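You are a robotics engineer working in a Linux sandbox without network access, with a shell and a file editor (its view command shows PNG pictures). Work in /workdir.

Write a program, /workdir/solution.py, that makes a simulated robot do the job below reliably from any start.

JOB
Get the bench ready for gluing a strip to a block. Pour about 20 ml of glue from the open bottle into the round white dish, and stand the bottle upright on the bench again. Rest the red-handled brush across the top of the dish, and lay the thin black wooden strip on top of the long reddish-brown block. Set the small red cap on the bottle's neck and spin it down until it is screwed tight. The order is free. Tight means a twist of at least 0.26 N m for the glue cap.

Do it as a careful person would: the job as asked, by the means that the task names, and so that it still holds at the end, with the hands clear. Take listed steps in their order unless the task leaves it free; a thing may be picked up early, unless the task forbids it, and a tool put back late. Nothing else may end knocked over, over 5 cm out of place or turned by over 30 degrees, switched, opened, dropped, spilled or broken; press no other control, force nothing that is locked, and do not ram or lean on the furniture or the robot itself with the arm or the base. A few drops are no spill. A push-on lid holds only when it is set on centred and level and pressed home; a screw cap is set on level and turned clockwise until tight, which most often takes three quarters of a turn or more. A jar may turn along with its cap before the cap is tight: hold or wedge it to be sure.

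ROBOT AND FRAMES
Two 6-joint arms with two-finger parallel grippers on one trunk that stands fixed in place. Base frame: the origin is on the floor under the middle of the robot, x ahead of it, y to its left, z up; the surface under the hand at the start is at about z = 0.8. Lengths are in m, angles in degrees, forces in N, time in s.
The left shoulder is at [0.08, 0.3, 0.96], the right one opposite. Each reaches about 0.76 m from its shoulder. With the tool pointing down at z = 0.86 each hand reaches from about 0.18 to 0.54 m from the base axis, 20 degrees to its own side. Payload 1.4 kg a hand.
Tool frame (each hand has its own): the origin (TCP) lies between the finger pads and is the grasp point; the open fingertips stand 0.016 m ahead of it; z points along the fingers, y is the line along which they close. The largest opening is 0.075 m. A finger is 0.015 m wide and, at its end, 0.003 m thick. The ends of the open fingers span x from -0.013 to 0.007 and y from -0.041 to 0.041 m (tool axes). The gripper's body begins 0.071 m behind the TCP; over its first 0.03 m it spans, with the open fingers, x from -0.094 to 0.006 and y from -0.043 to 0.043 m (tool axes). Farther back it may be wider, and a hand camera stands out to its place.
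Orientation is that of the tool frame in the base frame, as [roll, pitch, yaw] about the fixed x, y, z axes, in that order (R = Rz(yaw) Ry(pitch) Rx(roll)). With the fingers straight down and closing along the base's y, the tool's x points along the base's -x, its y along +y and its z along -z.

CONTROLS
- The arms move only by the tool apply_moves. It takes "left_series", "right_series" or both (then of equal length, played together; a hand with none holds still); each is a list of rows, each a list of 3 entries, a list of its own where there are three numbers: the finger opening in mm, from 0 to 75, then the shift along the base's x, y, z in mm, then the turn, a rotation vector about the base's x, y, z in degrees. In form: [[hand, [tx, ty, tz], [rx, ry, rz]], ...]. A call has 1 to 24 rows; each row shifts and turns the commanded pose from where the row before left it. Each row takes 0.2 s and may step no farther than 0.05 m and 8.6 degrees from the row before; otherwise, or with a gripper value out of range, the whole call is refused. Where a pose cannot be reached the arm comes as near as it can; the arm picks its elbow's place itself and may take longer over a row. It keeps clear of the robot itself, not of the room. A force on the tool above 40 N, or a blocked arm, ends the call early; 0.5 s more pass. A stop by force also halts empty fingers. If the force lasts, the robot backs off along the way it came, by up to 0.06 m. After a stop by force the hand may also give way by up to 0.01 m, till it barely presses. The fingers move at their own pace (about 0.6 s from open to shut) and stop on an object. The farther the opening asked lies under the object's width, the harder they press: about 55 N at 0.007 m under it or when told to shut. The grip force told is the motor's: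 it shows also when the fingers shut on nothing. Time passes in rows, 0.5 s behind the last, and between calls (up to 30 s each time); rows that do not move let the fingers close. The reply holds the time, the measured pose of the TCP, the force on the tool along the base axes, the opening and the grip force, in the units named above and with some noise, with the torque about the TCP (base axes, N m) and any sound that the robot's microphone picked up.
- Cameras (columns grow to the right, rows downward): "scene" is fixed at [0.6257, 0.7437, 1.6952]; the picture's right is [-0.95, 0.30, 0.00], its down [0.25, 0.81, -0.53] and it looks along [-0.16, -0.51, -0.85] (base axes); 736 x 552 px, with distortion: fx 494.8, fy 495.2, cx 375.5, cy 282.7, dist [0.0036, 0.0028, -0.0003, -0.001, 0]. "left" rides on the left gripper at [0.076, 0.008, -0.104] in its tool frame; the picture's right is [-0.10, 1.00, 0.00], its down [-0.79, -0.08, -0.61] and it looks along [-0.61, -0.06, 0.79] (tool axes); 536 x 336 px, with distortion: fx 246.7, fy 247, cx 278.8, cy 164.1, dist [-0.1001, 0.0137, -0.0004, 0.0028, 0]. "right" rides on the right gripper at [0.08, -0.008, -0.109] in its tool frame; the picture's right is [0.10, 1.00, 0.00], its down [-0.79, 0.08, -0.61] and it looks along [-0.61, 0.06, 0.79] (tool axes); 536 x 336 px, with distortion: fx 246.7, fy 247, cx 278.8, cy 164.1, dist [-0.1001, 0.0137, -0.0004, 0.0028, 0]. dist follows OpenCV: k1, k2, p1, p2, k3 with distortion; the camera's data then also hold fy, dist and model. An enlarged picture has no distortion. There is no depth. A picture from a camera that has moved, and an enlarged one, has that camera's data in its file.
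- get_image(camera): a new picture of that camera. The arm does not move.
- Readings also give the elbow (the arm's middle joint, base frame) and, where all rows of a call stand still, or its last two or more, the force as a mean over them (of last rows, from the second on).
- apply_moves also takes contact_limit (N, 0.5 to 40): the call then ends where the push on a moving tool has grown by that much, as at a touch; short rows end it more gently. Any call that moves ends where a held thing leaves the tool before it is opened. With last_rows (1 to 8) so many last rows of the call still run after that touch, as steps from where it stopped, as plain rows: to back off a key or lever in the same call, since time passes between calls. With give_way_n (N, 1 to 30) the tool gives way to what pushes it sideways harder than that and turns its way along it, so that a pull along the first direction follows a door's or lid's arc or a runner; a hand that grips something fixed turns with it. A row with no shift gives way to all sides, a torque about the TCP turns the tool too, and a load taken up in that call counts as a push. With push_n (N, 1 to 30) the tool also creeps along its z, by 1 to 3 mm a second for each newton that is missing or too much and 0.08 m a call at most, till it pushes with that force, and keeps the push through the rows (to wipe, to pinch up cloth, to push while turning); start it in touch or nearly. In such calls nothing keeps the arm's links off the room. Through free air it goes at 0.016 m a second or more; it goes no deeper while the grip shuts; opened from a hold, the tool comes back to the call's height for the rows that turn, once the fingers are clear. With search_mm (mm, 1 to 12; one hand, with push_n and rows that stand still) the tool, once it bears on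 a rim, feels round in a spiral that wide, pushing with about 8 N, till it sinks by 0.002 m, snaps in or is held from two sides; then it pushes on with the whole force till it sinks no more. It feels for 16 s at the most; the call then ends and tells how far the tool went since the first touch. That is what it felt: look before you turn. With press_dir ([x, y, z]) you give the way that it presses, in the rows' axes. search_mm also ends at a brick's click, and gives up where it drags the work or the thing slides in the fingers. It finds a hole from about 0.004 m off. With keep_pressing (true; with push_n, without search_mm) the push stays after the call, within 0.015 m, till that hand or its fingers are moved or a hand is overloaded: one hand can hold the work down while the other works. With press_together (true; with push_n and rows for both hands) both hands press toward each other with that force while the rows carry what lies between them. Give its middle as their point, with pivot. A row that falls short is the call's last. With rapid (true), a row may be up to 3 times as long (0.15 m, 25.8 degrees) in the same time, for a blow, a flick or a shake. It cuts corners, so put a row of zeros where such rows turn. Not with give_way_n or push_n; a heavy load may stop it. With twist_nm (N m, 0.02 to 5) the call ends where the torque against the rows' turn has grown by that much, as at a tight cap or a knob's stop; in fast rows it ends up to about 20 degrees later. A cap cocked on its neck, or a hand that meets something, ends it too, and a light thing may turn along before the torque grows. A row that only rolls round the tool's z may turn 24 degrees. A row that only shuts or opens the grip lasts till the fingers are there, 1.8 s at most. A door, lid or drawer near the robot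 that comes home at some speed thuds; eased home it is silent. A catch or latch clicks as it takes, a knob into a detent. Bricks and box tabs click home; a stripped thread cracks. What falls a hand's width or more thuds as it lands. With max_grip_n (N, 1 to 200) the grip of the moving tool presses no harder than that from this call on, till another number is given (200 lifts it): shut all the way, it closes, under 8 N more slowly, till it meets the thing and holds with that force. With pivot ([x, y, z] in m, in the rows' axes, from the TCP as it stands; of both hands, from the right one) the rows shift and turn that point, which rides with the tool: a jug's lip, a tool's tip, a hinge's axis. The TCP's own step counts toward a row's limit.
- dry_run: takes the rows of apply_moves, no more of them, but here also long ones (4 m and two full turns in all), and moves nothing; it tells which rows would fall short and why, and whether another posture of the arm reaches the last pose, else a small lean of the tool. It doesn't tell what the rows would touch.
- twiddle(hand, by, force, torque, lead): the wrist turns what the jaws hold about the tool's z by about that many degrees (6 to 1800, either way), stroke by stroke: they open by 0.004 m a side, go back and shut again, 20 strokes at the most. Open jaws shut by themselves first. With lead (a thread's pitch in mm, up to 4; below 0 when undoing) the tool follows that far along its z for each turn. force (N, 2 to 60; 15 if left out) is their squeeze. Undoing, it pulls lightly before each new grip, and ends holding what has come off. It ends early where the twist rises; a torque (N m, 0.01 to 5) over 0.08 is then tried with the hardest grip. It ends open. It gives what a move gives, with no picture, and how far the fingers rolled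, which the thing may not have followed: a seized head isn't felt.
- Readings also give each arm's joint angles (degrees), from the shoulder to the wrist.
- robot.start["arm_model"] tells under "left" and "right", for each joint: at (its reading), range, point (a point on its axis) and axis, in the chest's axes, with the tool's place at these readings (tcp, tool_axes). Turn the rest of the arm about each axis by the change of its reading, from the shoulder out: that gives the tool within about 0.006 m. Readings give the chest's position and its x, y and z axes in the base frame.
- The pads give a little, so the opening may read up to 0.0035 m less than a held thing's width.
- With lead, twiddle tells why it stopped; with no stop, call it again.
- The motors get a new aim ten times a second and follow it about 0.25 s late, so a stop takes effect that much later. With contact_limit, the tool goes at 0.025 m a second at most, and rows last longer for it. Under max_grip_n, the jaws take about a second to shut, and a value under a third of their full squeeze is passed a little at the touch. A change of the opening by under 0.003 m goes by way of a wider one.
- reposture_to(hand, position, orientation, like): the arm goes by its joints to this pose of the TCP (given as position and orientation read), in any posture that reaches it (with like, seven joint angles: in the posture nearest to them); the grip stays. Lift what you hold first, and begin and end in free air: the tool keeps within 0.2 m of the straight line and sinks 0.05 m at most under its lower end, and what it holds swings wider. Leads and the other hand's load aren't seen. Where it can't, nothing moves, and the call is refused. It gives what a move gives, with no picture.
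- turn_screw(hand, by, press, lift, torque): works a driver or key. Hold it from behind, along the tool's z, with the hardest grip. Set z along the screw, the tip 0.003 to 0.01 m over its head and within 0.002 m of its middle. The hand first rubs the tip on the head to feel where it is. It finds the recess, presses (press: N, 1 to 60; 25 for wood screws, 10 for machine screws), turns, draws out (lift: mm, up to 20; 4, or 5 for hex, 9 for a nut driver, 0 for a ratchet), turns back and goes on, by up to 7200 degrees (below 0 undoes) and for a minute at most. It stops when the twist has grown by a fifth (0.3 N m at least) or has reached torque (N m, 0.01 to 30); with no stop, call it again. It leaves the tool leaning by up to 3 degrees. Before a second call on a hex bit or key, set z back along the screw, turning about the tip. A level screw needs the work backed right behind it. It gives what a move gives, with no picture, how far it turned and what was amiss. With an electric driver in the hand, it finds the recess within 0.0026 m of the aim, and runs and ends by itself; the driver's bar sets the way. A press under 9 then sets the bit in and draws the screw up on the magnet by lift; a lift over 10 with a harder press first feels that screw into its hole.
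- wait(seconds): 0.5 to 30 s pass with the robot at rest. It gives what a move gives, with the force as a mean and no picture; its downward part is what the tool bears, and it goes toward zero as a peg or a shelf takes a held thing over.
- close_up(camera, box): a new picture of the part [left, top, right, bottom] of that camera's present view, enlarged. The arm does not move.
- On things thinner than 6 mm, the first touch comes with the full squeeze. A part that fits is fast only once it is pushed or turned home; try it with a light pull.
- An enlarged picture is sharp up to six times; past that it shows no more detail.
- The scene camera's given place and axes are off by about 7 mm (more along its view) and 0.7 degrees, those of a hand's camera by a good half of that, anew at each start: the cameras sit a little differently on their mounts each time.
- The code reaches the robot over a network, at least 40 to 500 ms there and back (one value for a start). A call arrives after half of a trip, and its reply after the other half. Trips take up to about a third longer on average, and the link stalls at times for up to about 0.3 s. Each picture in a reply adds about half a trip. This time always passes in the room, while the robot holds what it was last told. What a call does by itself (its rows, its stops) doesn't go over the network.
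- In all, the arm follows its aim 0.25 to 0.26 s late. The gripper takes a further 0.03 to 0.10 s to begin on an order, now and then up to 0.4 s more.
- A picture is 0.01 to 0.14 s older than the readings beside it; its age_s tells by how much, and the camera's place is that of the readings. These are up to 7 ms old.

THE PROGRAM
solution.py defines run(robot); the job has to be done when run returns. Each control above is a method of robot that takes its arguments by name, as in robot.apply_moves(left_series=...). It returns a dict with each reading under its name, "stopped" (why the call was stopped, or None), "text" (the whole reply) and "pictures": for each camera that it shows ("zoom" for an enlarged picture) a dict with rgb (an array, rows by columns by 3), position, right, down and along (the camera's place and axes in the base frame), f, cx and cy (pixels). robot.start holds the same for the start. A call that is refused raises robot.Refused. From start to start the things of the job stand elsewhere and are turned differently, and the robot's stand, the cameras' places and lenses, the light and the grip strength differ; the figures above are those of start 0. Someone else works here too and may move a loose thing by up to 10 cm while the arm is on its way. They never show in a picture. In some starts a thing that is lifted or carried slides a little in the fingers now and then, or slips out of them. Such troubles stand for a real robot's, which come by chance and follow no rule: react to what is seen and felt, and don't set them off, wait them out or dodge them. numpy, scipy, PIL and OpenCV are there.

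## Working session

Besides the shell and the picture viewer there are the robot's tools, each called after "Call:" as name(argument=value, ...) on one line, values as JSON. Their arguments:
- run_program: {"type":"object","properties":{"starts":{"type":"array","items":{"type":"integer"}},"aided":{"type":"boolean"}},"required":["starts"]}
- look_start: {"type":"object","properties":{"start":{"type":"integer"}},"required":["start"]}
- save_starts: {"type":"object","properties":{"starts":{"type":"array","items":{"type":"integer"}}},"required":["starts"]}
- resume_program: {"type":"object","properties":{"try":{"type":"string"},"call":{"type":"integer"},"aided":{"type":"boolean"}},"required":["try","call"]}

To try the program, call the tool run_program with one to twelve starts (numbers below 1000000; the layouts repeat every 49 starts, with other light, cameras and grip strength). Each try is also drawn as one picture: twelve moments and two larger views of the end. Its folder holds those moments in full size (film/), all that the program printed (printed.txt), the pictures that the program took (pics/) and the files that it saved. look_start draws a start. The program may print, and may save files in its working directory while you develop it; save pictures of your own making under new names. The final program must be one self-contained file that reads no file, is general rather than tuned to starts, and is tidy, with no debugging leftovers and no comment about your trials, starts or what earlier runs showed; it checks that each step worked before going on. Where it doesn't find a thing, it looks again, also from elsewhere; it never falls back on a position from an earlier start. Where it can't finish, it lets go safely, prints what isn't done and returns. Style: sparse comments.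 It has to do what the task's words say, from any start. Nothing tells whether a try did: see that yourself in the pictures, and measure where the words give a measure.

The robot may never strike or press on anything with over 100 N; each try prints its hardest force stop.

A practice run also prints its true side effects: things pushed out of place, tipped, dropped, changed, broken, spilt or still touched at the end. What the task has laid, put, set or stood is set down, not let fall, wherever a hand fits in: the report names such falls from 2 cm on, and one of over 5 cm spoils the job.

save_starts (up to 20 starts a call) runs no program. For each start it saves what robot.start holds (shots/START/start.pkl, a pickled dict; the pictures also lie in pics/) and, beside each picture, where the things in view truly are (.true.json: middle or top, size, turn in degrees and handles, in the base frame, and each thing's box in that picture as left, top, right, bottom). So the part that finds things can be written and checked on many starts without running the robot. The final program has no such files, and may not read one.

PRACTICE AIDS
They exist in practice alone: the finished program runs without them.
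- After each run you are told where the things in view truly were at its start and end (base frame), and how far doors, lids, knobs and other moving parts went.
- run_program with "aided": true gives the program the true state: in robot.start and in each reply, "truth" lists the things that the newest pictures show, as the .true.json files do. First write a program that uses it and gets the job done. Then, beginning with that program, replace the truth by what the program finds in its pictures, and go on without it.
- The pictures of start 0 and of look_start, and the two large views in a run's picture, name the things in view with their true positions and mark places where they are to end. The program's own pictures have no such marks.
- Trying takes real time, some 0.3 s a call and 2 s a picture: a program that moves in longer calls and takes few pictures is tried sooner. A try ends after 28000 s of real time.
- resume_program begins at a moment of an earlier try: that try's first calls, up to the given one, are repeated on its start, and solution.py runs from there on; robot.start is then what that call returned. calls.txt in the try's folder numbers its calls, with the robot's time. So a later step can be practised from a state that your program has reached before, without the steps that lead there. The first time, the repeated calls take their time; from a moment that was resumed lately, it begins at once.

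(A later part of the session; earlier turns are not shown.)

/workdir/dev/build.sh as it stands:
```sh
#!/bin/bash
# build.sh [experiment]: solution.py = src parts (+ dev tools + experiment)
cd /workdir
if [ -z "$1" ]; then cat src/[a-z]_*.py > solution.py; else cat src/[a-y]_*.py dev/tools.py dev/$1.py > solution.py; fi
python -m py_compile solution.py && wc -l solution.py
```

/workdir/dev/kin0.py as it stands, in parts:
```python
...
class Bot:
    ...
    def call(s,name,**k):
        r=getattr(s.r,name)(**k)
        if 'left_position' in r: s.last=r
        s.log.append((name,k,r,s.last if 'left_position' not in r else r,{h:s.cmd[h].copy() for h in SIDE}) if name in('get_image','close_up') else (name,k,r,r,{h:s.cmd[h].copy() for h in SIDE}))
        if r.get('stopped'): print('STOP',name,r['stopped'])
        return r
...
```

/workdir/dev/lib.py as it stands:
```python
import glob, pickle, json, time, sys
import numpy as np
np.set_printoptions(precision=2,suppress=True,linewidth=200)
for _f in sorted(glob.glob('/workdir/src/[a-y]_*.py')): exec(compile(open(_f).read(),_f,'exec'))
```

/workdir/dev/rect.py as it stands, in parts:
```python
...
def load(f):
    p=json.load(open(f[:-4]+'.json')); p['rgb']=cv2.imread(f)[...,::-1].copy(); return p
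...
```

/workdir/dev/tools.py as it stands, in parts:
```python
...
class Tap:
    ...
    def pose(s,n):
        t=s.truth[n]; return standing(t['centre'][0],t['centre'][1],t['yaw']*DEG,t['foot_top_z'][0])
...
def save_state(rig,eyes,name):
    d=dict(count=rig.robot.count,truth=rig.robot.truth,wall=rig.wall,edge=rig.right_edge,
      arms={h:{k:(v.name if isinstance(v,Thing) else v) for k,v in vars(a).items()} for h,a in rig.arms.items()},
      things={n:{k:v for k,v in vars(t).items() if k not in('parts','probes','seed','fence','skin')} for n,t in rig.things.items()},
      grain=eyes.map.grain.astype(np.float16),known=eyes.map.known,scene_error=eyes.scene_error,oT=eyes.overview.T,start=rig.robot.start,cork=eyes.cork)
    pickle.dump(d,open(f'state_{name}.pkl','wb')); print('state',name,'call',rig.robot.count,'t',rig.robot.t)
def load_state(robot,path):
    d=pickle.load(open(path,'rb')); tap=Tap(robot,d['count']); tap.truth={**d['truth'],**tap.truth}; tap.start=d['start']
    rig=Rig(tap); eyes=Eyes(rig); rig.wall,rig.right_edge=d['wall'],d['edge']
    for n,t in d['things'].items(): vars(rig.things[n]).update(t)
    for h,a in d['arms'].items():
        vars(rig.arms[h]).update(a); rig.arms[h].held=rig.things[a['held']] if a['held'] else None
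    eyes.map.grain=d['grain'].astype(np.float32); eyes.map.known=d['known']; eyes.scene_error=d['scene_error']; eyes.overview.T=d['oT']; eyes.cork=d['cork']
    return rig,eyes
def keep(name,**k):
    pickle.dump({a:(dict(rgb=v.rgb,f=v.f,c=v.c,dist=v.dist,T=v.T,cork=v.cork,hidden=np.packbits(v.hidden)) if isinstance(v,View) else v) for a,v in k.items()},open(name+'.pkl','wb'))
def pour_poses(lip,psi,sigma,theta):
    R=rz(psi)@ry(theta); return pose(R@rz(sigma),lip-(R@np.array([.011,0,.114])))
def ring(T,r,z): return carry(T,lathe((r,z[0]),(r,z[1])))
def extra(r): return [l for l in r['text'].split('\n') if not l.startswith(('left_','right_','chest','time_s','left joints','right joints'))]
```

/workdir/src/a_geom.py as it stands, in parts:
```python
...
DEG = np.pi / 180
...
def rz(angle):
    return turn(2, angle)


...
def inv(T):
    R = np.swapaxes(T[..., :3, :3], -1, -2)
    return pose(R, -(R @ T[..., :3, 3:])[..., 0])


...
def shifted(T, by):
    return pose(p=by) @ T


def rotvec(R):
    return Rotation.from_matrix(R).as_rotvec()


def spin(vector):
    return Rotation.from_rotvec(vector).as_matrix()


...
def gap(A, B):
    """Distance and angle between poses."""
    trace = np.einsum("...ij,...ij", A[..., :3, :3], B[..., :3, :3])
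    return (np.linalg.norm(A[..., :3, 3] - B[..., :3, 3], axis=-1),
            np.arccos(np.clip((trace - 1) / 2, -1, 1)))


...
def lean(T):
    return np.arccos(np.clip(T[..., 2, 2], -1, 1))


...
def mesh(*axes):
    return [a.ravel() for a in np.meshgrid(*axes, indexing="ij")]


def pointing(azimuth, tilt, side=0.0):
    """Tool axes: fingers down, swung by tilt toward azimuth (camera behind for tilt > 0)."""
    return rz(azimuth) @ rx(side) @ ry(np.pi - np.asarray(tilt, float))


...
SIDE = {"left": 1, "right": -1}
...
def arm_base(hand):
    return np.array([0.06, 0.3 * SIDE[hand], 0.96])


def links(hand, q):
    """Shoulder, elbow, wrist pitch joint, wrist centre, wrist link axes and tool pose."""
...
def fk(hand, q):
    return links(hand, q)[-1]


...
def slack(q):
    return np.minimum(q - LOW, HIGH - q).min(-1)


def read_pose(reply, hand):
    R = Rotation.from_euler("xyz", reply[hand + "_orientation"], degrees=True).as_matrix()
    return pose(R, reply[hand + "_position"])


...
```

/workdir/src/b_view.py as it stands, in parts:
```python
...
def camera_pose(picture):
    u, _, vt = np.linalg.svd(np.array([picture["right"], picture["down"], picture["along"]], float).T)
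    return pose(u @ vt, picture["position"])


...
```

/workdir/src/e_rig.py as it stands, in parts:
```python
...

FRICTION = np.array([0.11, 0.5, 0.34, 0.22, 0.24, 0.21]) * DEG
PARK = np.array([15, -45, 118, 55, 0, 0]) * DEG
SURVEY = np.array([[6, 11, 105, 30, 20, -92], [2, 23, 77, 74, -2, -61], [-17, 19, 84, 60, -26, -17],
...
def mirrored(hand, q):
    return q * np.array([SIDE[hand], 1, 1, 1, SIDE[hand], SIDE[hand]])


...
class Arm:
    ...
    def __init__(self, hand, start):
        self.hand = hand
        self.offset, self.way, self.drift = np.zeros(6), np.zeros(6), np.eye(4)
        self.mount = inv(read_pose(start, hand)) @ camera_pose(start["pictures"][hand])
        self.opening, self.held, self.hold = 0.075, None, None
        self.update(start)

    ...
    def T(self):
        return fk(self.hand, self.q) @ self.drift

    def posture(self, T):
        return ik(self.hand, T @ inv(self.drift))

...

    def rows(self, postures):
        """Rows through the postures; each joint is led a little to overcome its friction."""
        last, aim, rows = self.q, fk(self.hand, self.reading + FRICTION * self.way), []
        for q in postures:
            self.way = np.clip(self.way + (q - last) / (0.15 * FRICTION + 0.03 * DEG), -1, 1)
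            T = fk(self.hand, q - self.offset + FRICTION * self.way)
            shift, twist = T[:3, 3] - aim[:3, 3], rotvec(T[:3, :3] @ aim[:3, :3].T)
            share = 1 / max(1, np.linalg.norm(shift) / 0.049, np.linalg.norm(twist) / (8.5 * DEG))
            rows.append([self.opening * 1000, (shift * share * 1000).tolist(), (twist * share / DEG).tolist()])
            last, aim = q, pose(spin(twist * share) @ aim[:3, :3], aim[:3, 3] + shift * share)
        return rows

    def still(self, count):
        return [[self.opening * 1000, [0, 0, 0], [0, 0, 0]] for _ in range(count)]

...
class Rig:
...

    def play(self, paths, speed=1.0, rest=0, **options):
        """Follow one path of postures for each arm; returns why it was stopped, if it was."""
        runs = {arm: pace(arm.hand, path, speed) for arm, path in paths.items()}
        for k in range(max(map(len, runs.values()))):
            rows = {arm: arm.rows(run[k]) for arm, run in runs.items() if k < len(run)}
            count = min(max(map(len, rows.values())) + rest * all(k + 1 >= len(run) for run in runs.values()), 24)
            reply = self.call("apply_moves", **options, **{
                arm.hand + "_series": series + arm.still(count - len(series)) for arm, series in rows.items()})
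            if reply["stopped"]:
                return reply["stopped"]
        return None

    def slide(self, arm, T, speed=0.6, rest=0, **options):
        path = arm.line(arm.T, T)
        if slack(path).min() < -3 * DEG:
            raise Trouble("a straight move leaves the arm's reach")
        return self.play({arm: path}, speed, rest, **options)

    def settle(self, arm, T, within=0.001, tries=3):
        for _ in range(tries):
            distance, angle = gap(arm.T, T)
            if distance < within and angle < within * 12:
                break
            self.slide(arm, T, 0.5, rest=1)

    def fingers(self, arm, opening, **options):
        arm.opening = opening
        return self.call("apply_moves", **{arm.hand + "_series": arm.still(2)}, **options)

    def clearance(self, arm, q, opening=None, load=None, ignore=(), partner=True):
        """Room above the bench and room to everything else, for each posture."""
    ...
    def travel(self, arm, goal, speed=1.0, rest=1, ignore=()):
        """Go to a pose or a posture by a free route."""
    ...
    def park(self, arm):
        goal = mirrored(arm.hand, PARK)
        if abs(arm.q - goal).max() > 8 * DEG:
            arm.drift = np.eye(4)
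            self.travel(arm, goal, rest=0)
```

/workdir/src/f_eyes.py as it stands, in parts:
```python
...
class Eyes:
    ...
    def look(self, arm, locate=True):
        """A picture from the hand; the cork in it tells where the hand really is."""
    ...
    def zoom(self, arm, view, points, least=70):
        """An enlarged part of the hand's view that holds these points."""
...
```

```bash
cd /workdir/dev; cat > t3.py <<'E'
from lib import *
log=pickle.load(open('/workdir/runs/011_start1/fr.pkl','rb')); p=None
for tag,t,q,r,f in log:
    print(f'{tag:5s}{t:6.1f}',*[f"{h[0]} d {(q-r[h])/DEG} mv {(r[h]-p[h])/DEG if p and tag!='far' else ''}" for h in ['right']],f['right'][:3]); p=r
E
python t3.py
```

```text
far     1.6 r d [ 0.05 -0.67 -0.53  0.1   0.1  -0.25] mv  [-4.2  0.3 -4.6]
wait    2.9 r d [-0.02 -0.65 -0.49  0.14  0.1  -0.22] mv [ 0.07 -0.02 -0.03 -0.05  0.   -0.03] [-0.8  1.1 -1.7]
wait    5.6 r d [-0.02 -0.58 -0.54  0.21  0.1  -0.22] mv [ 0.   -0.07  0.04 -0.07  0.    0.  ] [-0.2  0.6 -3.2]
step    6.7 r d [ 0.09 -0.28  0.   -0.13  0.21 -0.11] mv [ 0.19 -0.   -0.24  0.64  0.19  0.19] [-0.9  0.3 -1.8]
step    7.8 r d [ 0.16 -0.04  0.36 -0.12  0.32  0.06] mv [ 0.23  0.06 -0.05  0.29  0.19  0.13] [0.3 0.7 0.7]
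step    8.9 r d [ 0.25  0.21  0.32 -0.03  0.43  0.15] mv [0.21 0.06 0.34 0.21 0.19 0.21] [-0.4  0.7  0.5]
step   10.0 r d [ 0.2   0.33  0.61 -0.05  0.35  0.2 ] mv [0.35 0.18 0.01 0.32 0.38 0.25] [1.5 0.2 1.5]
step   11.2 r d [0.25 0.31 0.35 0.12 0.47 0.35] mv [0.25 0.32 0.56 0.13 0.17 0.15] [-0.9  0.2  0.6]
step   12.3 r d [-0.    0.46  0.26  0.23  0.13  0.1 ] mv [0.56 0.15 0.39 0.19 0.64 0.55] [0.5 0.8 1.6]
wait   13.5 r d [-0.    0.46  0.23  0.26  0.13  0.1 ] mv [ 0.   -0.    0.03 -0.02  0.    0.  ] [0.6 0.1 0.8]
wait   16.2 r d [-0.    0.38  0.29  0.17  0.13  0.1 ] mv [-0.    0.08 -0.06  0.09 -0.   -0.  ] [-0.1 -0.9  0.7]
step   17.3 r d [-0.16  0.17 -0.13  0.01 -0.07 -0.15] mv [-0.15 -0.09  0.12 -0.14 -0.09 -0.05] [-2.2  0.2 -1.2]
step   18.4 r d [-0.24 -0.11 -0.08 -0.14 -0.2  -0.23] mv [-0.22 -0.02 -0.34 -0.14 -0.17 -0.22] [ 0.3 -0.1 -0.6]
step   19.5 r d [-0.17 -0.41 -0.08 -0.33 -0.23 -0.17] mv [-0.37 -0.   -0.3  -0.11 -0.27 -0.37] [-3.2 -1.6 -2.2]
step   20.7 r d [-0.17 -0.64 -0.33 -0.34 -0.46 -0.17] mv [-0.3  -0.06 -0.05 -0.3  -0.08 -0.3 ] [-2.4 -0.8 -2.8]
step   21.8 r d [-0.18 -0.75 -0.43 -0.13 -0.48 -0.18] mv [-0.29 -0.2  -0.21 -0.5  -0.28 -0.29] [ 2.1 -0.5  0.2]
step   22.9 r d [-0.22 -0.76 -0.59 -0.35 -0.59 -0.32] mv [-0.26 -0.29 -0.13 -0.08 -0.19 -0.16] [ 0.3 -1.  -2.3]
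step   24.0 r d [-0.04 -0.42 -0.15 -0.06 -0.22 -0.09] mv [-0.11 -0.41 -0.06 -0.23 -0.7  -0.01] [ 3.5 -1.4  0.5]
step   25.1 r d [ 0.22  0.   -0.06 -0.58 -0.29 -0.09] mv [ 0.52  0.14 -0.51 -0.24 -0.3   0.02] [-4.4  1.  -1.8]
step   26.2 r d [-0.3  -0.07 -0.41 -0.27 -0.43 -0.21] mv [-0.87 -0.06 -0.4  -0.75 -0.19 -0.07] [-2.4 -0.4 -1.7]
step   27.3 r d [-0.21  0.47 -0.45  0.28 -0.62 -0.06] mv [ 0.16  0.08 -0.04  0.26 -0.2   0.06] [-3.   0.1 -0.1]
wait   28.5 r d [-0.21  0.47 -0.45  0.28 -0.62 -0.06] mv [0. 0. 0. 0. 0. 0.] [-1.1 -0.4 -0.3]
wait   31.2 r d [-0.21  0.47 -0.45  0.28 -0.62 -0.06] mv [0. 0. 0. 0. 0. 0.] [-1.7  0.1 -1.1]
step   32.4 r d [ 0.11  0.27 -0.48 -0.01 -0.2  -0.15] mv [ 0.22  0.26 -0.42 -0.25 -0.69  0.22] [-5.   0.1 -2.4]
step   33.5 r d [-0.2   0.13 -0.4   0.25 -0.08  0.06] mv [-0.3   0.01 -0.17  0.06  0.    0.  ] [-2.9 -0.2 -1.5]
step   34.7 r d [-0.38  0.17 -0.1   0.54 -0.53 -0.02] mv [-0.21 -0.11  0.17  0.61 -0.3   0.99] [6.  0.6 2.9]
step   35.8 r d [0.12 0.35 0.08 0.04 0.16 0.25] mv [ 0.3   0.29 -0.02  0.32  0.18  0.9 ] [-1.2 -0.1  0.7]
step   36.9 r d [ 0.25  0.41  0.2  -0.46  0.19  0.29] mv [ 0.96  0.73  0.09 -0.23 -0.03  0.36] [-2.9  0.1  0. ]
step   38.0 r d [-0.2   0.37  0.33 -0.14 -0.3   0.12] mv [-0.33  0.28  0.12  0.1  -0.22 -0.23] [-3.5 -0.7  0.1]
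far    41.0 r d [-0.23  1.35 -1.06 -0.36 -0.58 -0.14] mv  [-8.4 -2.1 -1. ]
wait   42.2 r d [-0.2   1.16 -0.98 -0.36 -0.47 -0.12] mv [-0.03  0.19 -0.08  0.   -0.11 -0.03] [-7.  -1.5 -2. ]
wait   44.9 r d [-0.23  1.11 -0.87 -0.4  -0.58 -0.13] mv [ 0.02  0.05 -0.11  0.05  0.12  0.02] [-6.7 -1.2 -1.5]
step   46.0 r d [-0.04  1.4  -0.76  0.3  -0.29 -0.11] mv [ 0.11  0.01  0.19 -0.4   0.    0.28] [0.8 0.  2. ]
step   47.1 r d [ 0.1   0.97 -0.32 -0.02 -0.05  0.09] mv [ 0.16  0.73 -0.15  0.62  0.07  0.09] [-1.4  0.2  0.3]
step   48.2 r d [ 0.04  0.79 -0.08  0.24 -0.03  0.39] mv [0.36 0.48 0.06 0.05 0.28 0.01] [-3.   0.2  0.2]
step   49.3 r d [ 0.03  0.85  0.07  0.34  0.14 -0.09] mv [0.3  0.24 0.15 0.2  0.12 0.78] [0.1 0.  1.5]
step   50.4 r d [0.1  0.75 0.18 0.23 0.21 0.17] mv [0.23 0.39 0.19 0.41 0.24 0.05] [-0.9  0.1  0.9]
step   51.5 r d [ 0.08  0.57  0.07 -0.05  0.18  0.17] mv [0.32 0.49 0.42 0.58 0.33 0.3 ] [-3.3  0.1 -0.3]
wait   52.8 r d [ 0.08  0.56  0.05 -0.03  0.18  0.17] mv [ 0.    0.    0.02 -0.02  0.    0.  ] [-3.5 -0.4  0.1]
wait   55.5 r d [ 0.06  0.54  0.09 -0.05  0.16  0.15] mv [ 0.02  0.02 -0.04  0.02  0.02  0.02] [-4.1  0.  -0.3]
step   56.6 r d [-0.02  0.06  0.42 -0.71 -0.05 -0.07] mv [-0.22  0.18 -0.63  0.36 -0.09 -0.08] [-5.9 -0.9 -0.9]
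step   57.7 r d [-0.25 -0.19  0.14 -0.47 -0.35 -0.41] mv [-0.08 -0.05 -0.02 -0.54 -0.01  0.04] [-3.5 -1.1 -1.9]
step   58.8 r d [-0.19 -0.34 -0.03 -0.17 -0.24 -0.29] mv [-0.35 -0.15 -0.13 -0.6  -0.41 -0.42] [ 4.1  0.3 -0.2]
step   59.9 r d [-0.25 -0.68 -0.11 -0.57 -0.25  0.05] mv [-0.24  0.04 -0.22  0.1  -0.29 -0.64] [ 0.2 -1.1 -0.2]
step   61.0 r d [-0.23 -0.95 -0.16 -0.65 -0.41 -0.27] mv [-0.32 -0.03 -0.25 -0.21 -0.14  0.02] [-1.4 -1.1 -1.8]
step   62.2 r d [-0.21 -1.13 -0.27 -0.6  -0.26 -0.06] mv [-0.32 -0.13 -0.2  -0.35 -0.45 -0.51] [ 2.6  0.8 -1.5]
step   63.3 r d [-0.17 -1.46  0.99 -0.98  0.02 -0.11] mv [-0.31 -0.37 -0.21  0.08 -0.09 -0.1 ] [5.2 0.7 0.1]
step   64.4 r d [ 0.23 -0.63  0.8  -0.88  0.07  0.2 ] mv [ 0.55 -0.04  0.56 -1.43 -0.02  0.1 ] [4.6 1.2 0.5]
step   65.5 r d [ 0.11 -0.93  1.12 -1.27 -0.19  0.3 ] mv [ 0.73 -0.07  0.78 -0.4  -0.13  0.46] [7.  1.1 1.1]
step   66.7 r d [ 0.18  0.2  -0.14 -0.22 -0.16 -0.12] mv [-0.05  0.08  1.37 -1.43 -0.26 -0.23] [-2.6 -0.8 -1.4]
wait   67.8 r d [ 0.18  0.2  -0.14 -0.22 -0.16 -0.12] mv [0. 0. 0. 0. 0. 0.] [-2.1  0.7 -0.6]
wait   70.5 r d [ 0.17  0.2  -0.12 -0.24 -0.17 -0.13] mv [ 0.01 -0.   -0.02  0.02  0.01  0.01] [-2.   0.1 -0.8]
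step   71.6 r d [-0.24  0.46  0.42 -0.35 -0.3   0.38] mv [-0.36  0.12 -0.19  0.89 -0.32  0.51] [-1.7  0.1  0.3]
step   72.8 r d [-0.15  0.62  0.01 -0.61 -0.2   0.21] mv [-0.27  0.79  0.16 -0.18  0.05  0.79] [-6.3 -1.  -0.7]
step   73.8 r d [-0.16  0.3  -0.38 -0.47 -0.18  0.27] mv [ 0.11 -0.03 -0.42 -0.98  0.28  0.53] [-2.   1.3 -0.3]
step   74.9 r d [-0.11 -0.25 -0.04 -0.33 -0.18  0.2 ] mv [-0.15 -0.09  0.19 -0.92 -0.43  0.45] [3.3 0.2 0.5]
step   76.0 r d [-0.08 -0.11 -0.27 -0.19 -0.1   0.18] mv [-1.38  0.09 -0.12 -0.07 -0.13  0.15] [-2.5 -0.7  0.2]
step   77.2 r d [ 0.17 -0.49 -0.43  0.33  0.37  0.25] mv [ 0.17 -0.08  1.01 -0.08  0.04  0.62] [ 0.   0.  -1.4]
far    80.7 r d [ 0.18 -0.84  0.3   0.49  0.36 -0.18] mv  [ 5.9 -0.4 -0.2]
far    84.3 r d [ 0.17 -0.61 -0.08  0.44  0.28  0.01] mv  [ 8.  -1.8 -0.2]
wait   85.5 r d [ 0.13 -0.67 -0.02  0.34  0.27 -0.03] mv [ 0.04  0.06 -0.07  0.1   0.01  0.04] [ 4.2 -1.2  0. ]
wait   88.2 r d [ 0.12 -0.65 -0.04  0.33  0.27 -0.05] mv [ 0.02 -0.01  0.02  0.02  0.    0.03] [ 4.9 -0.1 -0.9]
step   89.3 r d [ 0.2  -0.32 -0.21  0.6   0.51  0.38] mv [ 0.22 -0.03  0.47  0.03  0.06 -0.13] [ 3.7 -1.5 -0.2]
step   90.4 r d [ 0.09 -0.07  0.21 -0.21  0.4  -0.02] mv [ 0.41  0.05 -0.12  1.11  0.41  0.69] [ 0.  -0.1  0.3]
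step   91.5 r d [ 0.16  0.21  0.45 -0.21  0.66 -0.05] mv [0.23 0.01 0.07 0.3  0.03 0.33] [ 0.6 -0.4  1. ]
step   92.6 r d [ 0.17  0.47  0.46 -0.25  0.59 -0.18] mv [0.29 0.04 0.28 0.34 0.37 0.43] [ 0.  -0.2  1.4]
step   93.7 r d [ 0.17  0.63 -0.44  0.39  0.35  0.06] mv [ 0.3   0.14  1.2  -0.34  0.55  0.06] [-2.7  1.6  1. ]
step   94.8 r d [0.22 0.49 0.03 0.06 0.31 0.23] mv [ 0.26  0.45 -0.17  0.63  0.34  0.13] [-4.6  3.6  1.2]
wait   96.0 r d [0.22 0.49 0.03 0.06 0.31 0.23] mv [0. 0. 0. 0. 0. 0.] [-1.7  2.   0.2]
wait   98.7 r d [0.2  0.48 0.04 0.03 0.31 0.2 ] mv [ 0.01  0.01 -0.01  0.03  0.    0.03] [-1.2  1.   0.9]
step   99.8 r d [ 0.07  0.21 -0.24 -0.24  0.    0.06] mv [-0.17 -0.03 -0.02 -0.03  0.   -0.16] [-4.2  1.9 -0.3]
step  100.9 r d [-0.11 -0.07 -0.52  0.   -0.21 -0.14] mv [-0.12 -0.03 -0.01 -0.54 -0.09 -0.1 ] [-1.4 -0.9 -1.1]
step  102.0 r d [-0.33 -0.29 -0.88 -0.05 -0.5  -0.12] mv [-0.08 -0.08  0.06 -0.25 -0.01 -0.32] [-1.3 -1.  -1.2]
step  103.1 r d [-0.22 -0.64 -0.05 -0.58 -0.36 -0.41] mv [-0.42  0.06 -1.13  0.23 -0.44 -0.  ] [-1.4  0.  -1.1]
step  104.2 r d [-0.29 -0.83 -0.53  0.27 -0.74 -0.04] mv [-0.23 -0.12  0.18 -1.16  0.09 -0.68] [ 0.4 -1.2 -1.6]
step  105.3 r d [-0.17 -0.66 -0.73  0.11 -0.56  0.05] mv [-0.41 -0.47 -0.11 -0.14 -0.49 -0.39] [ 0.4 -1.2 -1.6]
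step  106.5 r d [ 0.09 -0.13 -0.39 -0.37 -0.56 -0.2 ] mv [ 0.21 -0.02 -0.29 -0.37 -0.08 -0.21] [-1.8  0.1  0.4]
step  107.6 r d [-0.33  0.09 -0.82 -0.17 -0.79  0.01] mv [-0.43 -0.07  0.09 -0.82 -0.4  -0.04] [-1.9 -0.1 -1.4]
step  108.7 r d [-0.13  0.72 -0.61  0.09  0.13  0.28] mv [ 0.01  0.16 -0.23  0.36 -0.07  0.42] [-4.5  0.6  0. ]
step  109.8 r d [-0.09  0.9  -0.34  0.5   0.21  0.49] mv [-1.46  0.56 -0.07 -0.15  0.14  0.02] [-0.5 -0.3  0.9]
wait  111.0 r d [-0.09  0.91 -0.38  0.53  0.21  0.49] mv [ 0.   -0.01  0.04 -0.03  0.    0.  ] [ 0.9 -0.4  1. ]
wait  113.7 r d [-0.08  0.92 -0.45  0.6   0.21  0.51] mv [-0.01 -0.01  0.07 -0.07 -0.   -0.02] [ 0.5 -0.2  1. ]
step  114.8 r d [ 0.01  0.55 -0.36 -0.33 -0.15  0.24] mv [ 0.1   0.15 -1.23  0.87 -0.12  0.91] [-5.1  1.2 -0.3]
step  116.0 r d [-0.09  0.59 -0.49 -0.31 -0.21 -0.46] mv [-0.06  0.01 -0.37 -0.32  0.05 -0.19] [-5.1  0.7  0.2]
step  117.1 r d [ 0.05  0.36 -0.31 -0.31  0.03 -0.01] mv [ 0.04  0.17 -0.9  -1.44  0.06 -0.62] [ 1.9 -1.2  0.3]
step  118.2 r d [-0.16  0.32  0.17 -0.03  0.02 -0.31] mv [-0.11 -0.1   0.61 -0.31  0.06 -0.59] [ 0.3 -0.9  0.4]
step  119.3 r d [ 0.34  0.75  0.24 -0.11  0.63  0.06] mv [ 0.49  0.11  0.57  0.11 -0.06 -0.15] [ 0.7 -0.4  1.6]
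step  120.4 r d [ 0.13  0.39 -0.3  -0.28 -0.19 -0.16] mv [ 0.58  0.28 -0.34  0.78 -0.34  0.07] [-3.9  1.9 -1.8]
```

```bash
cd /workdir/dev; cat > t4.py <<'E'
from lib import *
def jac(h,q):
    E=fk(h,q); return np.array([np.r_[(fk(h,q+1e-5*np.eye(6)[j])-E)[:3,3],rotvec(fk(h,q+1e-5*np.eye(6)[j])[:3,:3]@E[:3,:3].T)]/1e-5 for j in range(6)]).T
for run in('011_start1','011_start2'):
  log=pickle.load(open(f'/workdir/runs/{run}/fr.pkl','rb'))
  for h in SIDE:
    D=np.array([(q-r[h])*mirrored(h,np.ones(6)) for _,_,q,r,f in log])/DEG; Tq=np.array([jac(h,mirrored(h,r[h])).T@f[h] for _,_,q,r,f in log])
    print(run,h,'corr',[round(np.corrcoef(D[:,j],Tq[:,j])[0,1],2) for j in range(6)],'slope',np.array([np.polyfit(D[:,j],Tq[:,j],1)[0] for j in range(6)]),'sd',D.std(0),'tq sd',Tq.std(0))
log=pickle.load(open(f'/workdir/runs/011_start1/fr.pkl','rb')); p=None
for tag,t,q,r,f in log[30:75]:
    h='right'; A,B=fk('left',q),fk('left',r[h])
    print(f'{tag:5s}{t:6.1f} err',(A-B)[:3,3]*1000,rotvec(A[:3,:3]@B[:3,:3].T)/DEG,'cmd step',(A-p[0])[:3,3]*1000 if p else '','mv',(B-p[1])[:3,3]*1000 if p else '','tq',jac(h,mirrored(h,r[h])).T@f[h]); p=A,B
E
python t4.py
```

```text
011_start1 left corr [np.float64(-0.18), np.float64(-0.27), np.float64(-0.33), np.float64(-0.14), np.float64(0.11), np.float64(-0.32)] slope [-0.49 -0.31 -0.83 -0.25  0.05 -0.09] sd [0.17 0.49 0.38 0.39 0.33 0.28] tq sd [0.48 0.57 0.97 0.69 0.14 0.08]
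011_start1 right corr [np.float64(-0.18), np.float64(-0.4), np.float64(-0.48), np.float64(-0.2), np.float64(0.18), np.float64(-0.21)] slope [-0.57 -0.32 -1.01 -0.34  0.07 -0.09] sd [0.18 0.6  0.41 0.36 0.34 0.21] tq sd [0.55 0.49 0.86 0.63 0.14 0.09]
011_start2 left corr [np.float64(-0.18), np.float64(-0.56), np.float64(-0.22), np.float64(-0.27), np.float64(0.05), np.float64(-0.44)] slope [-0.54 -0.53 -0.56 -0.45  0.02 -0.16] sd [0.18 0.53 0.32 0.35 0.35 0.24] tq sd [0.54 0.5  0.8  0.57 0.14 0.09]
011_start2 right corr [np.float64(-0.18), np.float64(-0.34), np.float64(-0.27), np.float64(-0.23), np.float64(0.22), np.float64(-0.38)] slope [-0.47 -0.3  -0.79 -0.44  0.1  -0.11] sd [0.17 0.56 0.3  0.36 0.31 0.28] tq sd [0.45 0.49 0.87 0.67 0.15 0.08]
wait   42.2 err [ 4.5 -1.3 -3.8] [ 0.19 -0.2   0.23] cmd step  mv  tq [-0.51  1.07  2.17  1.67  0.11 -0.06]
wait   44.9 err [ 4.3 -1.2 -3.9] [ 0.26 -0.2   0.31] cmd step [0. 0. 0.] mv [ 0.2 -0.1  0.1] tq [-0.35  0.83  1.94  1.57  0.07 -0.05]
step   46.0 err [ 1.76  0.19 -9.51] [0.19 0.91 0.25] cmd step [-1.74  2.69 -6.01] mv [ 0.8  1.3 -0.4] tq [-0.05 -1.1  -0.92 -0.41  0.01  0.02]
step   47.1 err [ 1.24  1.16 -7.47] [0.16 0.63 0.08] cmd step [-1.82  2.67 -5.96] mv [-1.3  1.7 -8. ] tq [ 0.11 -0.18  0.15  0.22  0.01  0.06]
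step   48.2 err [-0.56  0.82 -7.99] [ 0.39  0.94 -0.2 ] cmd step [-1.9   2.66 -5.92] mv [-0.1  3.  -5.4] tq [ 0.21 -0.13  0.49  0.53 -0.02  0.03]
step   49.3 err [-1.54 -0.04 -9.86] [-0.06  1.26 -0.01] cmd step [-1.98  2.64 -5.87] mv [-1.   3.5 -4. ] tq [-0.02 -0.86 -0.61 -0.23  0.    0.04]
step   50.4 err [-1.61  0.69 -9.38] [ 0.06  1.17 -0.16] cmd step [-2.06  2.63 -5.83] mv [-2.   1.9 -6.3] tq [ 0.06 -0.53 -0.2   0.02  0.03 -0.  ]
step   51.5 err [-0.25  0.5  -5.96] [ 0.03  0.59 -0.16] cmd step [-2.14  2.61 -5.78] mv [-3.5  2.8 -9.2] tq [ 0.15  0.21  0.8   0.68 -0.03  0.03]
wait   52.8 err [-0.25  0.5  -5.86] [ 0.03  0.59 -0.16] cmd step [0. 0. 0.] mv [ 0.   0.  -0.1] tq [-0.14 -0.05  0.66  0.64  0.09 -0.02]
wait   55.5 err [-0.35  0.3  -5.86] [ 0.03  0.59 -0.16] cmd step [0. 0. 0.] mv [0.1 0.2 0. ] tq [ 0.13  0.23  0.97  0.85 -0.   -0.01]
step   56.6 err [ 0.89 -0.21 -1.78] [-0.03 -0.23  0.06] cmd step [ 2.14 -2.61  5.78] mv [ 0.9 -2.1  1.7] tq [-0.3   0.59  1.58  1.29  0.12 -0.09]
step   57.7 err [ 1.06 -1.94  2.14] [-0.09 -0.54  0.29] cmd step [ 2.06 -2.63  5.83] mv [ 1.9 -0.9  1.9] tq [-0.51  1.15  1.5   0.99  0.12 -0.03]
step   58.8 err [ 0.64 -1.58  4.11] [-0.1  -0.55  0.18] cmd step [ 1.98 -2.64  5.87] mv [ 2.4 -3.   3.9] tq [ 0.02  0.08 -0.76 -0.77 -0.03  0.  ]
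step   59.9 err [ 2.24 -2.04  9.13] [ 0.08 -1.37 -0.1 ] cmd step [ 1.9  -2.66  5.92] mv [ 0.3 -2.2  0.9] tq [-0.62  0.19  0.14  0.09  0.15 -0.08]
step   61.0 err [ 2.66 -1.71 12.49] [-0.09 -1.78  0.25] cmd step [ 1.82 -2.67  5.96] mv [ 1.4 -3.   2.6] tq [-0.52  1.07  1.04  0.58  0.11 -0.1 ]
step   62.2 err [ 2.7 -1.8 14.9] [-0.07 -2.    0.02] cmd step [ 1.74 -2.69  6.01] mv [ 1.7 -2.6  3.6] tq [ 0.37  0.91  0.12 -0.24 -0.14  0.02]
step   63.3 err [-0.34 -1.86 10.38] [-0.25 -1.44 -0.11] cmd step [-2.84 -3.16  0.48] mv [ 0.2 -3.1  5. ] tq [ 0.16 -0.03 -1.03 -0.99 -0.06  0.01]
step   64.4 err [0.3  2.39 3.02] [ 0.04 -0.69  0.05] cmd step [ 3.95  9.86 -7.15] mv [3.3 5.6 0.2] tq [ 0.51 -0.23 -1.06 -0.91 -0.16  0.05]
step   65.5 err [0.4  1.89 4.91] [ 0.27 -1.08  0.06] cmd step [-0.7   7.99 -1.81] mv [-0.8  8.5 -3.7] tq [ 0.38 -0.57 -1.77 -1.43 -0.13  0.07]
step   66.7 err [ 1.31  2.19 -0.44] [ 0.   -0.17  0.38] cmd step [  0.81   0.41 -11.95] mv [-0.1  0.1 -6.6] tq [-0.35  0.81  1.08  0.69  0.08 -0.04]
wait   67.8 err [ 1.31  2.19 -0.44] [ 0.   -0.17  0.38] cmd step [0. 0. 0.] mv [0. 0. 0.] tq [ 0.57  0.32  0.61  0.43 -0.2   0.01]
wait   70.5 err [ 1.31  2.09 -0.54] [ 0.   -0.17  0.38] cmd step [0. 0. 0.] mv [0.  0.1 0.1] tq [ 0.17  0.46  0.71  0.48 -0.07 -0.02]
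step   71.6 err [-0.64 -1.3  -6.68] [ 0.53  0.53 -0.27] cmd step [-4.44 -5.59 -8.23] mv [-2.5 -2.2 -2.1] tq [ 0.12 -0.17  0.21  0.26 -0.01  0.01]
step   72.8 err [ 1.72 -0.95 -4.69] [ 0.29  0.   -0.14] cmd step [ 1.96 -1.95 -6.62] mv [-0.4 -2.3 -8.6] tq [-0.34  0.56  1.67  1.37  0.1  -0.02]
step   73.8 err [ 2.76 -1.2   0.9 ] [ 0.28 -0.56 -0.2 ] cmd step [ 5.93  0.05 11.39] mv [4.9 0.3 5.8] tq [ 0.84  0.3   0.61  0.5  -0.23  0.09]
step   74.9 err [ 1.21 -0.59  3.83] [ 0.21 -0.63 -0.1 ] cmd step [0.75 0.41 5.03] mv [ 2.3 -0.2  2.1] tq [-0.05 -0.34 -0.89 -0.71 -0.02  0.06]
step   76.0 err [ 1.54 -0.63  3.57] [ 0.13 -0.57 -0.12] cmd step [ -0.17 -14.14  -0.06] mv [ -0.5 -14.1   0.2] tq [-0.24  0.02  0.55  0.55  0.07 -0.06]
step   77.2 err [0.72 0.82 7.04] [-0.11 -0.56 -0.28] cmd step [-4.02  3.95 -2.64] mv [-3.2  2.5 -6.1] tq [ 0.    0.73  0.47  0.12 -0.01  0.01]
far    80.7 err [-2.38  0.66  5.27] [-0.39  0.03  0.15] cmd step [-112.2   -59.56  -18.57] mv [-109.1  -59.4  -16.8] tq [-0.82 -0.18 -1.48 -1.21  0.38  0.06]
far    84.3 err [-0.6  0.9  5.1] [-0.25 -0.28  0.13] cmd step [-69.02 -18.26  50.13] mv [-70.8 -18.5  50.3] tq [-1.76  0.2  -1.71 -1.08  0.32  0.33]
wait   85.5 err [-0.7  0.6  5.2] [-0.24 -0.34  0.11] cmd step [0. 0. 0.] mv [ 0.1  0.3 -0.1] tq [-1.06  0.07 -0.92 -0.57  0.24  0.19]
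wait   88.2 err [-0.6  0.5  5.2] [-0.24 -0.34  0.11] cmd step [0. 0. 0.] mv [-0.1  0.1  0. ] tq [-0.71  0.4  -0.85 -0.65  0.3   0.21]
step   89.3 err [-0.65  0.8   4.29] [-0.46 -0.27 -0.08] cmd step [-1.35  1.7  -2.71] mv [-1.3  1.4 -1.8] tq [-1.1   0.17 -0.74 -0.46  0.28  0.19]
step   90.4 err [-0.22  0.18  0.72] [-0.39 -0.09  0.05] cmd step [-1.37  1.68 -2.66] mv [-1.8  2.3  0.9] tq [-0.06 -0.12 -0.09 -0.01  0.03  0.  ]
step   91.5 err [-0.9   0.35 -1.49] [-0.7   0.42  0.12] cmd step [-1.38  1.67 -2.62] mv [-0.7  1.5 -0.4] tq [-0.24 -0.39 -0.41 -0.12 -0.08  0.01]
step   92.6 err [-0.7   0.51 -3.46] [-0.68  0.78  0.22] cmd step [-1.4   1.66 -2.57] mv [-1.6  1.5 -0.6] tq [-0.08 -0.52 -0.34 -0.01 -0.18  0.01]
step   93.7 err [ 1.19  0.96 -1.39] [-0.4   0.5   0.11] cmd step [-1.41  1.64 -2.53] mv [-3.3  1.2 -4.6] tq [ 0.93 -0.36  0.43  0.4  -0.18 -0.07]
step   94.8 err [ 0.07  1.19 -2.47] [-0.34  0.36  0.07] cmd step [-1.42  1.63 -2.48] mv [-0.3  1.4 -1.4] tq [ 2.01 -0.52  0.77  0.59 -0.34 -0.25]
wait   96.0 err [ 0.07  1.19 -2.47] [-0.34  0.36  0.07] cmd step [0. 0. 0.] mv [0. 0. 0.] tq [ 1.01 -0.1   0.37  0.24 -0.08 -0.09]
wait   98.7 err [ 0.07  1.09 -2.47] [-0.34  0.36  0.07] cmd step [0. 0. 0.] mv [-0.   0.1  0. ] tq [ 0.51 -0.38  0.04  0.13 -0.14 -0.06]
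step   99.8 err [ 1.59  0.66 -0.29] [ 0.03 -0.31  0.04] cmd step [ 1.42 -1.63  2.48] mv [-0.1 -1.2  0.3] tq [ 1.3   0.07  1.04  0.56 -0.05 -0.21]
step  100.9 err [ 1.9  -0.39  2.14] [ 0.25 -0.45 -0.02] cmd step [ 1.41 -1.64  2.53] mv [ 1.1 -0.6  0.1] tq [-0.21  0.45  0.61  0.23  0.21 -0.01]
step  102.0 err [ 2.9  -1.55  4.41] [ 0.59 -1.07 -0.22] cmd step [ 1.4  -1.66  2.57] mv [ 0.4 -0.5  0.3] tq [-0.25  0.46  0.58  0.19  0.19 -0.03]
step  103.1 err [ 1.28 -1.02  3.72] [ 0.41 -0.9   0.05] cmd step [ 1.38 -1.67  2.62] mv [ 3.  -2.2  3.3] tq [ 0.2   0.39  0.57  0.19  0.11 -0.08]
step  104.2 err [ 0.75 -1.2   5.79] [ 0.82 -0.99 -0.18] cmd step [ 1.37 -1.68  2.66] mv [ 1.9 -1.5  0.6] tq [-0.51  0.61  0.29 -0.05  0.29 -0.  ]
```

```bash
cd /workdir; python - <<'E'
s=open('src/e_rig.py').read()
s=s.replace("FRICTION = np.array([0.11, 0.5, 0.34, 0.22, 0.24, 0.21]) * DEG\n","")
s=s.replace("""        self.offset, self.way, self.drift = np.zeros(6), np.zeros(6), np.eye(4)
        self.mount = inv(read_pose(start, hand)) @ camera_pose(start["pictures"][hand])
""","""        self.offset, self.sag, self.drift = np.zeros(6), np.zeros(6), np.eye(4)
        self.aim = read_pose(start, hand)
        self.mount = inv(self.aim) @ camera_pose(start["pictures"][hand])
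""")
a=s.index("    def rows(self, postures):"); b=s.index("    def still(self, count):")
s=s[:a]+'''    def friction(self, q):
        reach = np.linalg.norm((links(self.hand, q)[3] - arm_base(self.hand))[:2])
        return np.array([0.15, np.interp(reach, [0.36, 0.52], [0.45, 0.8]), 0.33, 0.2, 0.26, 0.16]) * DEG

    def row(self, T):
        shift, twist = T[:3, 3] - self.aim[:3, 3], rotvec(T[:3, :3] @ self.aim[:3, :3].T)
        share = 1 / max(1, np.linalg.norm(shift) / 0.049, np.linalg.norm(twist) / (8.5 * DEG))
        self.aim = pose(spin(twist * share) @ self.aim[:3, :3], self.aim[:3, 3] + shift * share)
        return [self.opening * 1000, (shift * share * 1000).tolist(), (twist * share / DEG).tolist()]

    def rows(self, postures):
        """Rows through the postures; each joint is led a little to overcome its friction."""
        last, way, rows = self.q, np.zeros(6), []
        for q in postures:
            way, last = np.clip(way + (q - last) / (0.12 * DEG), -1, 1), q
            rows.append(self.row(fk(self.hand, q - self.offset + self.sag + self.friction(q) * way)))
        return rows

    def learn(self, wanted):
        short = wanted - self.q
        self.sag = np.clip(self.sag + short - 0.5 * np.clip(short, -0.4 * DEG, 0.4 * DEG), -5 * DEG, 5 * DEG)

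    def lose_aim(self):
        self.aim = fk(self.hand, self.reading + self.sag)

'''+s[b:]
s=s.replace('''    def play(self, paths, speed=1.0, rest=0, **options):''','''    def play(self, paths, speed=1.0, rest=0, touching=False, **options):''')
s=s.replace('''            if reply["stopped"]:
                return reply["stopped"]
        return None
''','''            for arm in rows:
                if reply["stopped"]:
                    arm.lose_aim()
                elif not touching:
                    arm.learn(runs[arm][k][-1])
            if reply["stopped"]:
                return reply["stopped"]
        return None
''')
s=s.replace('''    def settle(self, arm, T, within=0.001, tries=3):
        for _ in range(tries):
            distance, angle = gap(arm.T, T)
            if distance < within and angle < within * 12:
                break
            self.slide(arm, T, 0.5, rest=1)
''','''    def settle(self, arm, T, within=0.0015, tries=5):
        for _ in range(tries):
            distance, angle = gap(arm.T, T)
            if distance < within and angle < within * 10:
                break
            self.slide(arm, T, 0.5, rest=1)
''')
open('src/e_rig.py','w').write(s)
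E
cat > dev/x6.py <<'E'
def run(robot):
    rig,eyes=load_state(robot,'/workdir/runs/009_start1/state_held.pkl'); tap=rig.robot
    L,R=rig.arms['left'],rig.arms['right']; b,d=rig.things['bottle'],rig.things['dish']
    for a in (L,R): a.lose_aim()
    A=R.T; print(A[:3,3]*1000,R.width)
    for k in range(1,9):
        rig.slide(R,shifted(A,[0,0,.004*k]),.2,rest=2); v=eyes.look(R); keep(f'l{k}',v=v); print(k,R.width,tap.log[-2][2]['right_gripper_force'],R.T[:3,3]*1000,R.force,tap.truth['bottle']['centre'],tap.truth['bottle']['tilt'],R.sag/DEG)
    T=shifted(L.T,[0,0,0]); rng=np.random.default_rng(0)
    for c,t in (([.45,.4,.9],0),([.68,.38,.9],50)):
        rig.travel(L,pose(pointing(0,t*DEG),c))
        for k in range(5):
            T=pose(pointing(rng.normal(0,.1),t*DEG),c+rng.normal(0,.012,3)); e=[]
            for i in range(5):
                rig.slide(L,T,.5,rest=1); e.append(gap(L.T,T)[0]*1000)
            print(np.array(e),L.sag/DEG)
E
dev/build.sh x6
```

```text
1104 solution.py
```

Call:
resume_program(try="009_start1", call=31, aided=true)

```text
start 1: the program ran to its end; ended at 133 s after 68 calls; force stops 0; side effects: glue is still touched; picture: runs/012_start1/film.png
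truly, at the start (base frame, m): glue bottle middle [0.423, 0.109, 0.857], turned 100.0 degrees; glue dish middle [0.639, -0.141, 0.817], turned -142.0 degrees; cork-faced assembly bench top [0.54, 0.07, 0.8], turned -180.0 degrees; glue brush middle [0.545, 0.365, 0.808], turned 62.0 degrees; ebony strip middle [0.388, -0.087, 0.803], turned 82.0 degrees; mahogany block middle [0.379, -0.267, 0.809], turned -96.0 degrees; glue cap middle [0.469, 0.17, 0.812], turned -180.0 degrees; felt buffing block middle [0.639, 0.19, 0.815], turned -180.0 degrees
truly, at the end (base frame, m): glue bottle middle [0.422, 0.108, 0.887], turned 100.0 degrees; glue dish middle [0.639, -0.141, 0.817], turned -142.0 degrees; cork-faced assembly bench top [0.54, 0.07, 0.8], turned -180.0 degrees; glue brush middle [0.545, 0.365, 0.808], turned 62.0 degrees; ebony strip middle [0.388, -0.087, 0.803], turned 82.0 degrees; mahogany block middle [0.379, -0.267, 0.809], turned -96.0 degrees; glue cap middle [0.469, 0.17, 0.812], turned -180.0 degrees; felt buffing block middle [0.639, 0.19, 0.815], turned -180.0 degrees
[423.55 109.74 866.01] 0.0525
1 0.0524 29.4 [423.27 110.51 867.72] [ 1.47  7.88 -3.27] [0.423, 0.11, 0.858] 1 [ 0.01 -0.13  0.44 -0.48  0.63 -0.  ]
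2 0.0524 29.7 [422.61 108.82 867.66] [ 1.87  8.11 -3.85] [0.422, 0.109, 0.858] 1 [ 0.03 -0.34  0.43 -0.6   1.32 -0.1 ]
3 0.0524 29.4 [422.97 108.96 873.94] [ 0.04 -0.4  -3.66] [0.423, 0.109, 0.864] 1 [ 0.03 -0.42  0.4  -0.85  1.83 -0.18]
4 0.0524 29.9 [423.24 109.02 877.72] [ 0.88  2.87 -3.92] [0.423, 0.109, 0.868] 1 [ 0.04 -0.67  0.5  -1.03  2.02 -0.28]
5 0.0524 30.2 [423.37 108.95 885.17] [ 0.41 -0.07 -3.87] [0.423, 0.109, 0.876] 0 [ 0.03 -0.73  0.59 -1.31  2.12 -0.35]
6 0.0524 30.0 [424.31 110.45 893.48] [ 0.49  5.16 -2.73] [0.424, 0.111, 0.884] 1 [ 0.03 -0.4   0.31 -0.62  2.05 -0.22]
7 0.0524 29.8 [424.41 110.61 898.75] [-0.28 -3.02 -0.52] [0.424, 0.111, 0.889] 1 [ 0.05 -0.39  0.86 -1.    1.97 -0.35]
8 0.0524 30.3 [422.96 107.37 893.66] [ 2.2   8.84 -3.26] [0.423, 0.107, 0.884] 1 [ 0.03 -0.31 -0.13 -0.67  1.91 -0.16]
[2.12 1.3  1.42 0.86 0.84] [ 0.06 -0.02 -0.57  0.45  0.04  0.47]
[0.99 0.7  0.98 1.05 1.49] [-0.01  0.05 -0.44  0.51  0.02  0.46]
[1.77 1.17 0.87 1.7  0.58] [-0.14  0.03 -0.48  0.39  0.05  0.4 ]
[1.63 1.54 1.58 1.34 0.62] [-0.15  0.01 -0.45  0.46  0.13  0.3 ]
[2.34 0.45 0.58 0.7  0.92] [-0.02  0.12 -0.66  0.67  0.01  0.41]
[1.07 1.44 0.88 1.17 0.44] [-0.19 -0.08 -0.35  0.63  0.07  0.48]
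[1.59 0.99 1.07 0.83 0.94] [-0.17 -0.36  0.09  0.31 -0.04  0.35]
[1.93 2.47 2.06 1.99 3.11] [ 0.02 -0.15 -0.73  0.69 -0.01  0.56]
[2.56 1.64 1.08 0.79 0.91] [-0.05 -0.05 -0.8   1.01  0.02  0.51]
[1.31 0.39 0.82 0.49 1.62] [-0.05 -0.1  -0.83  0.82  0.05  0.53]
```

```bash
cd /workdir; cat > dev/x7.py <<'E'
def run(robot):
    rig,eyes=load_state(robot,'/workdir/runs/007_start1/state_survey.pkl'); tap=rig.robot
    L,R=rig.arms['left'],rig.arms['right']; b,d=rig.things['bottle'],rig.things['dish']
    for a in (L,R): a.lose_aim()
    rig.park(L)
    def grasp(): return pose(rz(160*DEG),b.T[:3,3])@pose(pointing(0,-55*DEG),[-.002,0,.057])
    G=grasp(); P=shifted(G,-.05*G[:3,2]); rig.travel(R,P); v=eyes.look(R); keep('pre',v=v)
    b.T=shifted(b.T,[.002,-.001,0]); G=grasp()
    rig.slide(R,shifted(G,-.02*G[:3,2]),.5); rig.slide(R,G,.4,rest=1); rig.settle(R,G); v=eyes.look(R); keep('at',v=v,z=eyes.zoom(R,v,ring(b.T,30,(60,114)))); rig.settle(R,G)
    r=rig.fingers(R,0,max_grip_n=40); print(R.width,r['right_gripper_force']); R.held,R.hold=b,inv(R.T)@b.T
    rig.slide(R,shifted(R.T,[0,0,.035]),.2,rest=2); v=eyes.look(R); keep('lift',v=v,hold=R.hold,mount=R.mount,z=eyes.zoom(R,v,ring(b.T,30,(60,114)))); print(R.width,v.located,R.drift[:3,3]*1000,rotvec(R.drift[:3,:3])/DEG,R.force,tap.truth['bottle'],b.T[:3,3]*1000)
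    save_state(rig,eyes,'held')
    if R.width<.05: return
    lip=d.T[:3,3]+[.003,-.002,.082]; best=None; th=np.arange(58,101,7)*DEG
    for psi,sg in zip(*mesh(np.arange(0,360,10)*DEG,np.arange(0,360,10)*DEG)):
        T=pour_poses(lip,psi,sg,th)@inv(R.hold); q=R.posture(T); s=slack(q).min()
        if s<5*DEG: continue
        fl,room=rig.clearance(R,q)
        if fl.min()<.008 or room.min()<.005: continue
        m=(T[3]@R.mount)[2,3]+min(s/DEG,12)/300
        if best is None or m>best[0]: best=m,psi,sg,q,fl,room
    m,psi,sg,q,fl,room=best; print(m,psi/DEG,sg/DEG,q[[0,-1]]/DEG,fl*1000,room*1000)
    at=lambda t:pour_poses(lip,psi,sg,t*DEG)@inv(R.hold)
    b.name='x'; rig.travel(R,shifted(at(62),[0,0,.015]),.5); b.name='bottle'; rig.slide(R,at(70),.4,rest=2)
    v=eyes.look(R); print(R.width,v.located,R.drift[:3,3]*1000,lean(b.T)/DEG,tap.truth['bottle'],b.T[:3,3]+.057*b.T[:3,2]); keep('r0',v=v,d=eyes.zoom(R,v,ring(d.T,38,(0,35))),b=b.T)
    keep('plan',lip=lip,psi=psi,sg=sg); save_state(rig,eyes,'ready'); print(tap.wall)
    if R.width<.05 or abs(tap.truth['bottle']['tilt']-70)>4: return
    for k,t in enumerate([77,80,82,83,84,85,86,86,87,87,88,88,89,89]):
        rig.slide(R,at(t),.3,rest=1); z=eyes.zoom(R,v,ring(d.T,38,(0,35))); keep(f'p{k}',z=z,t=tap.t,tilt=lean(b.T)/DEG,b=b.T)
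        print(k,t,tap.t,round(lean(b.T)/DEG,1),tap.truth['bottle'].get('tilt'),R.force,extra(tap.log[-2][2]),round(tap.wall['apply_moves'][1]))
    rig.slide(R,at(70),.6,rest=1); keep('e0',z=eyes.zoom(R,v,ring(d.T,38,(0,35)))); rig.call('wait',seconds=2); v=eyes.look(R); keep('e1',v=v,z=eyes.zoom(R,v,ring(d.T,38,(0,35))))
    save_state(rig,eyes,'poured'); print(tap.wall)
    for k,(dx,dz) in enumerate([(.03,0),(.05,.02)]):
        rig.slide(R,shifted(at(65),[-dx*np.cos(psi),-dx*np.sin(psi),dz+.01]),.4,rest=2); v=eyes.look(R); keep(f'f{k}',v=v,z=eyes.zoom(R,v,ring(d.T,38,(0,35))))
    print(tap.truth['dish'],tap.truth['bottle']); print(tap.wall)
E
dev/build.sh x7
```

```text
1124 solution.py
```

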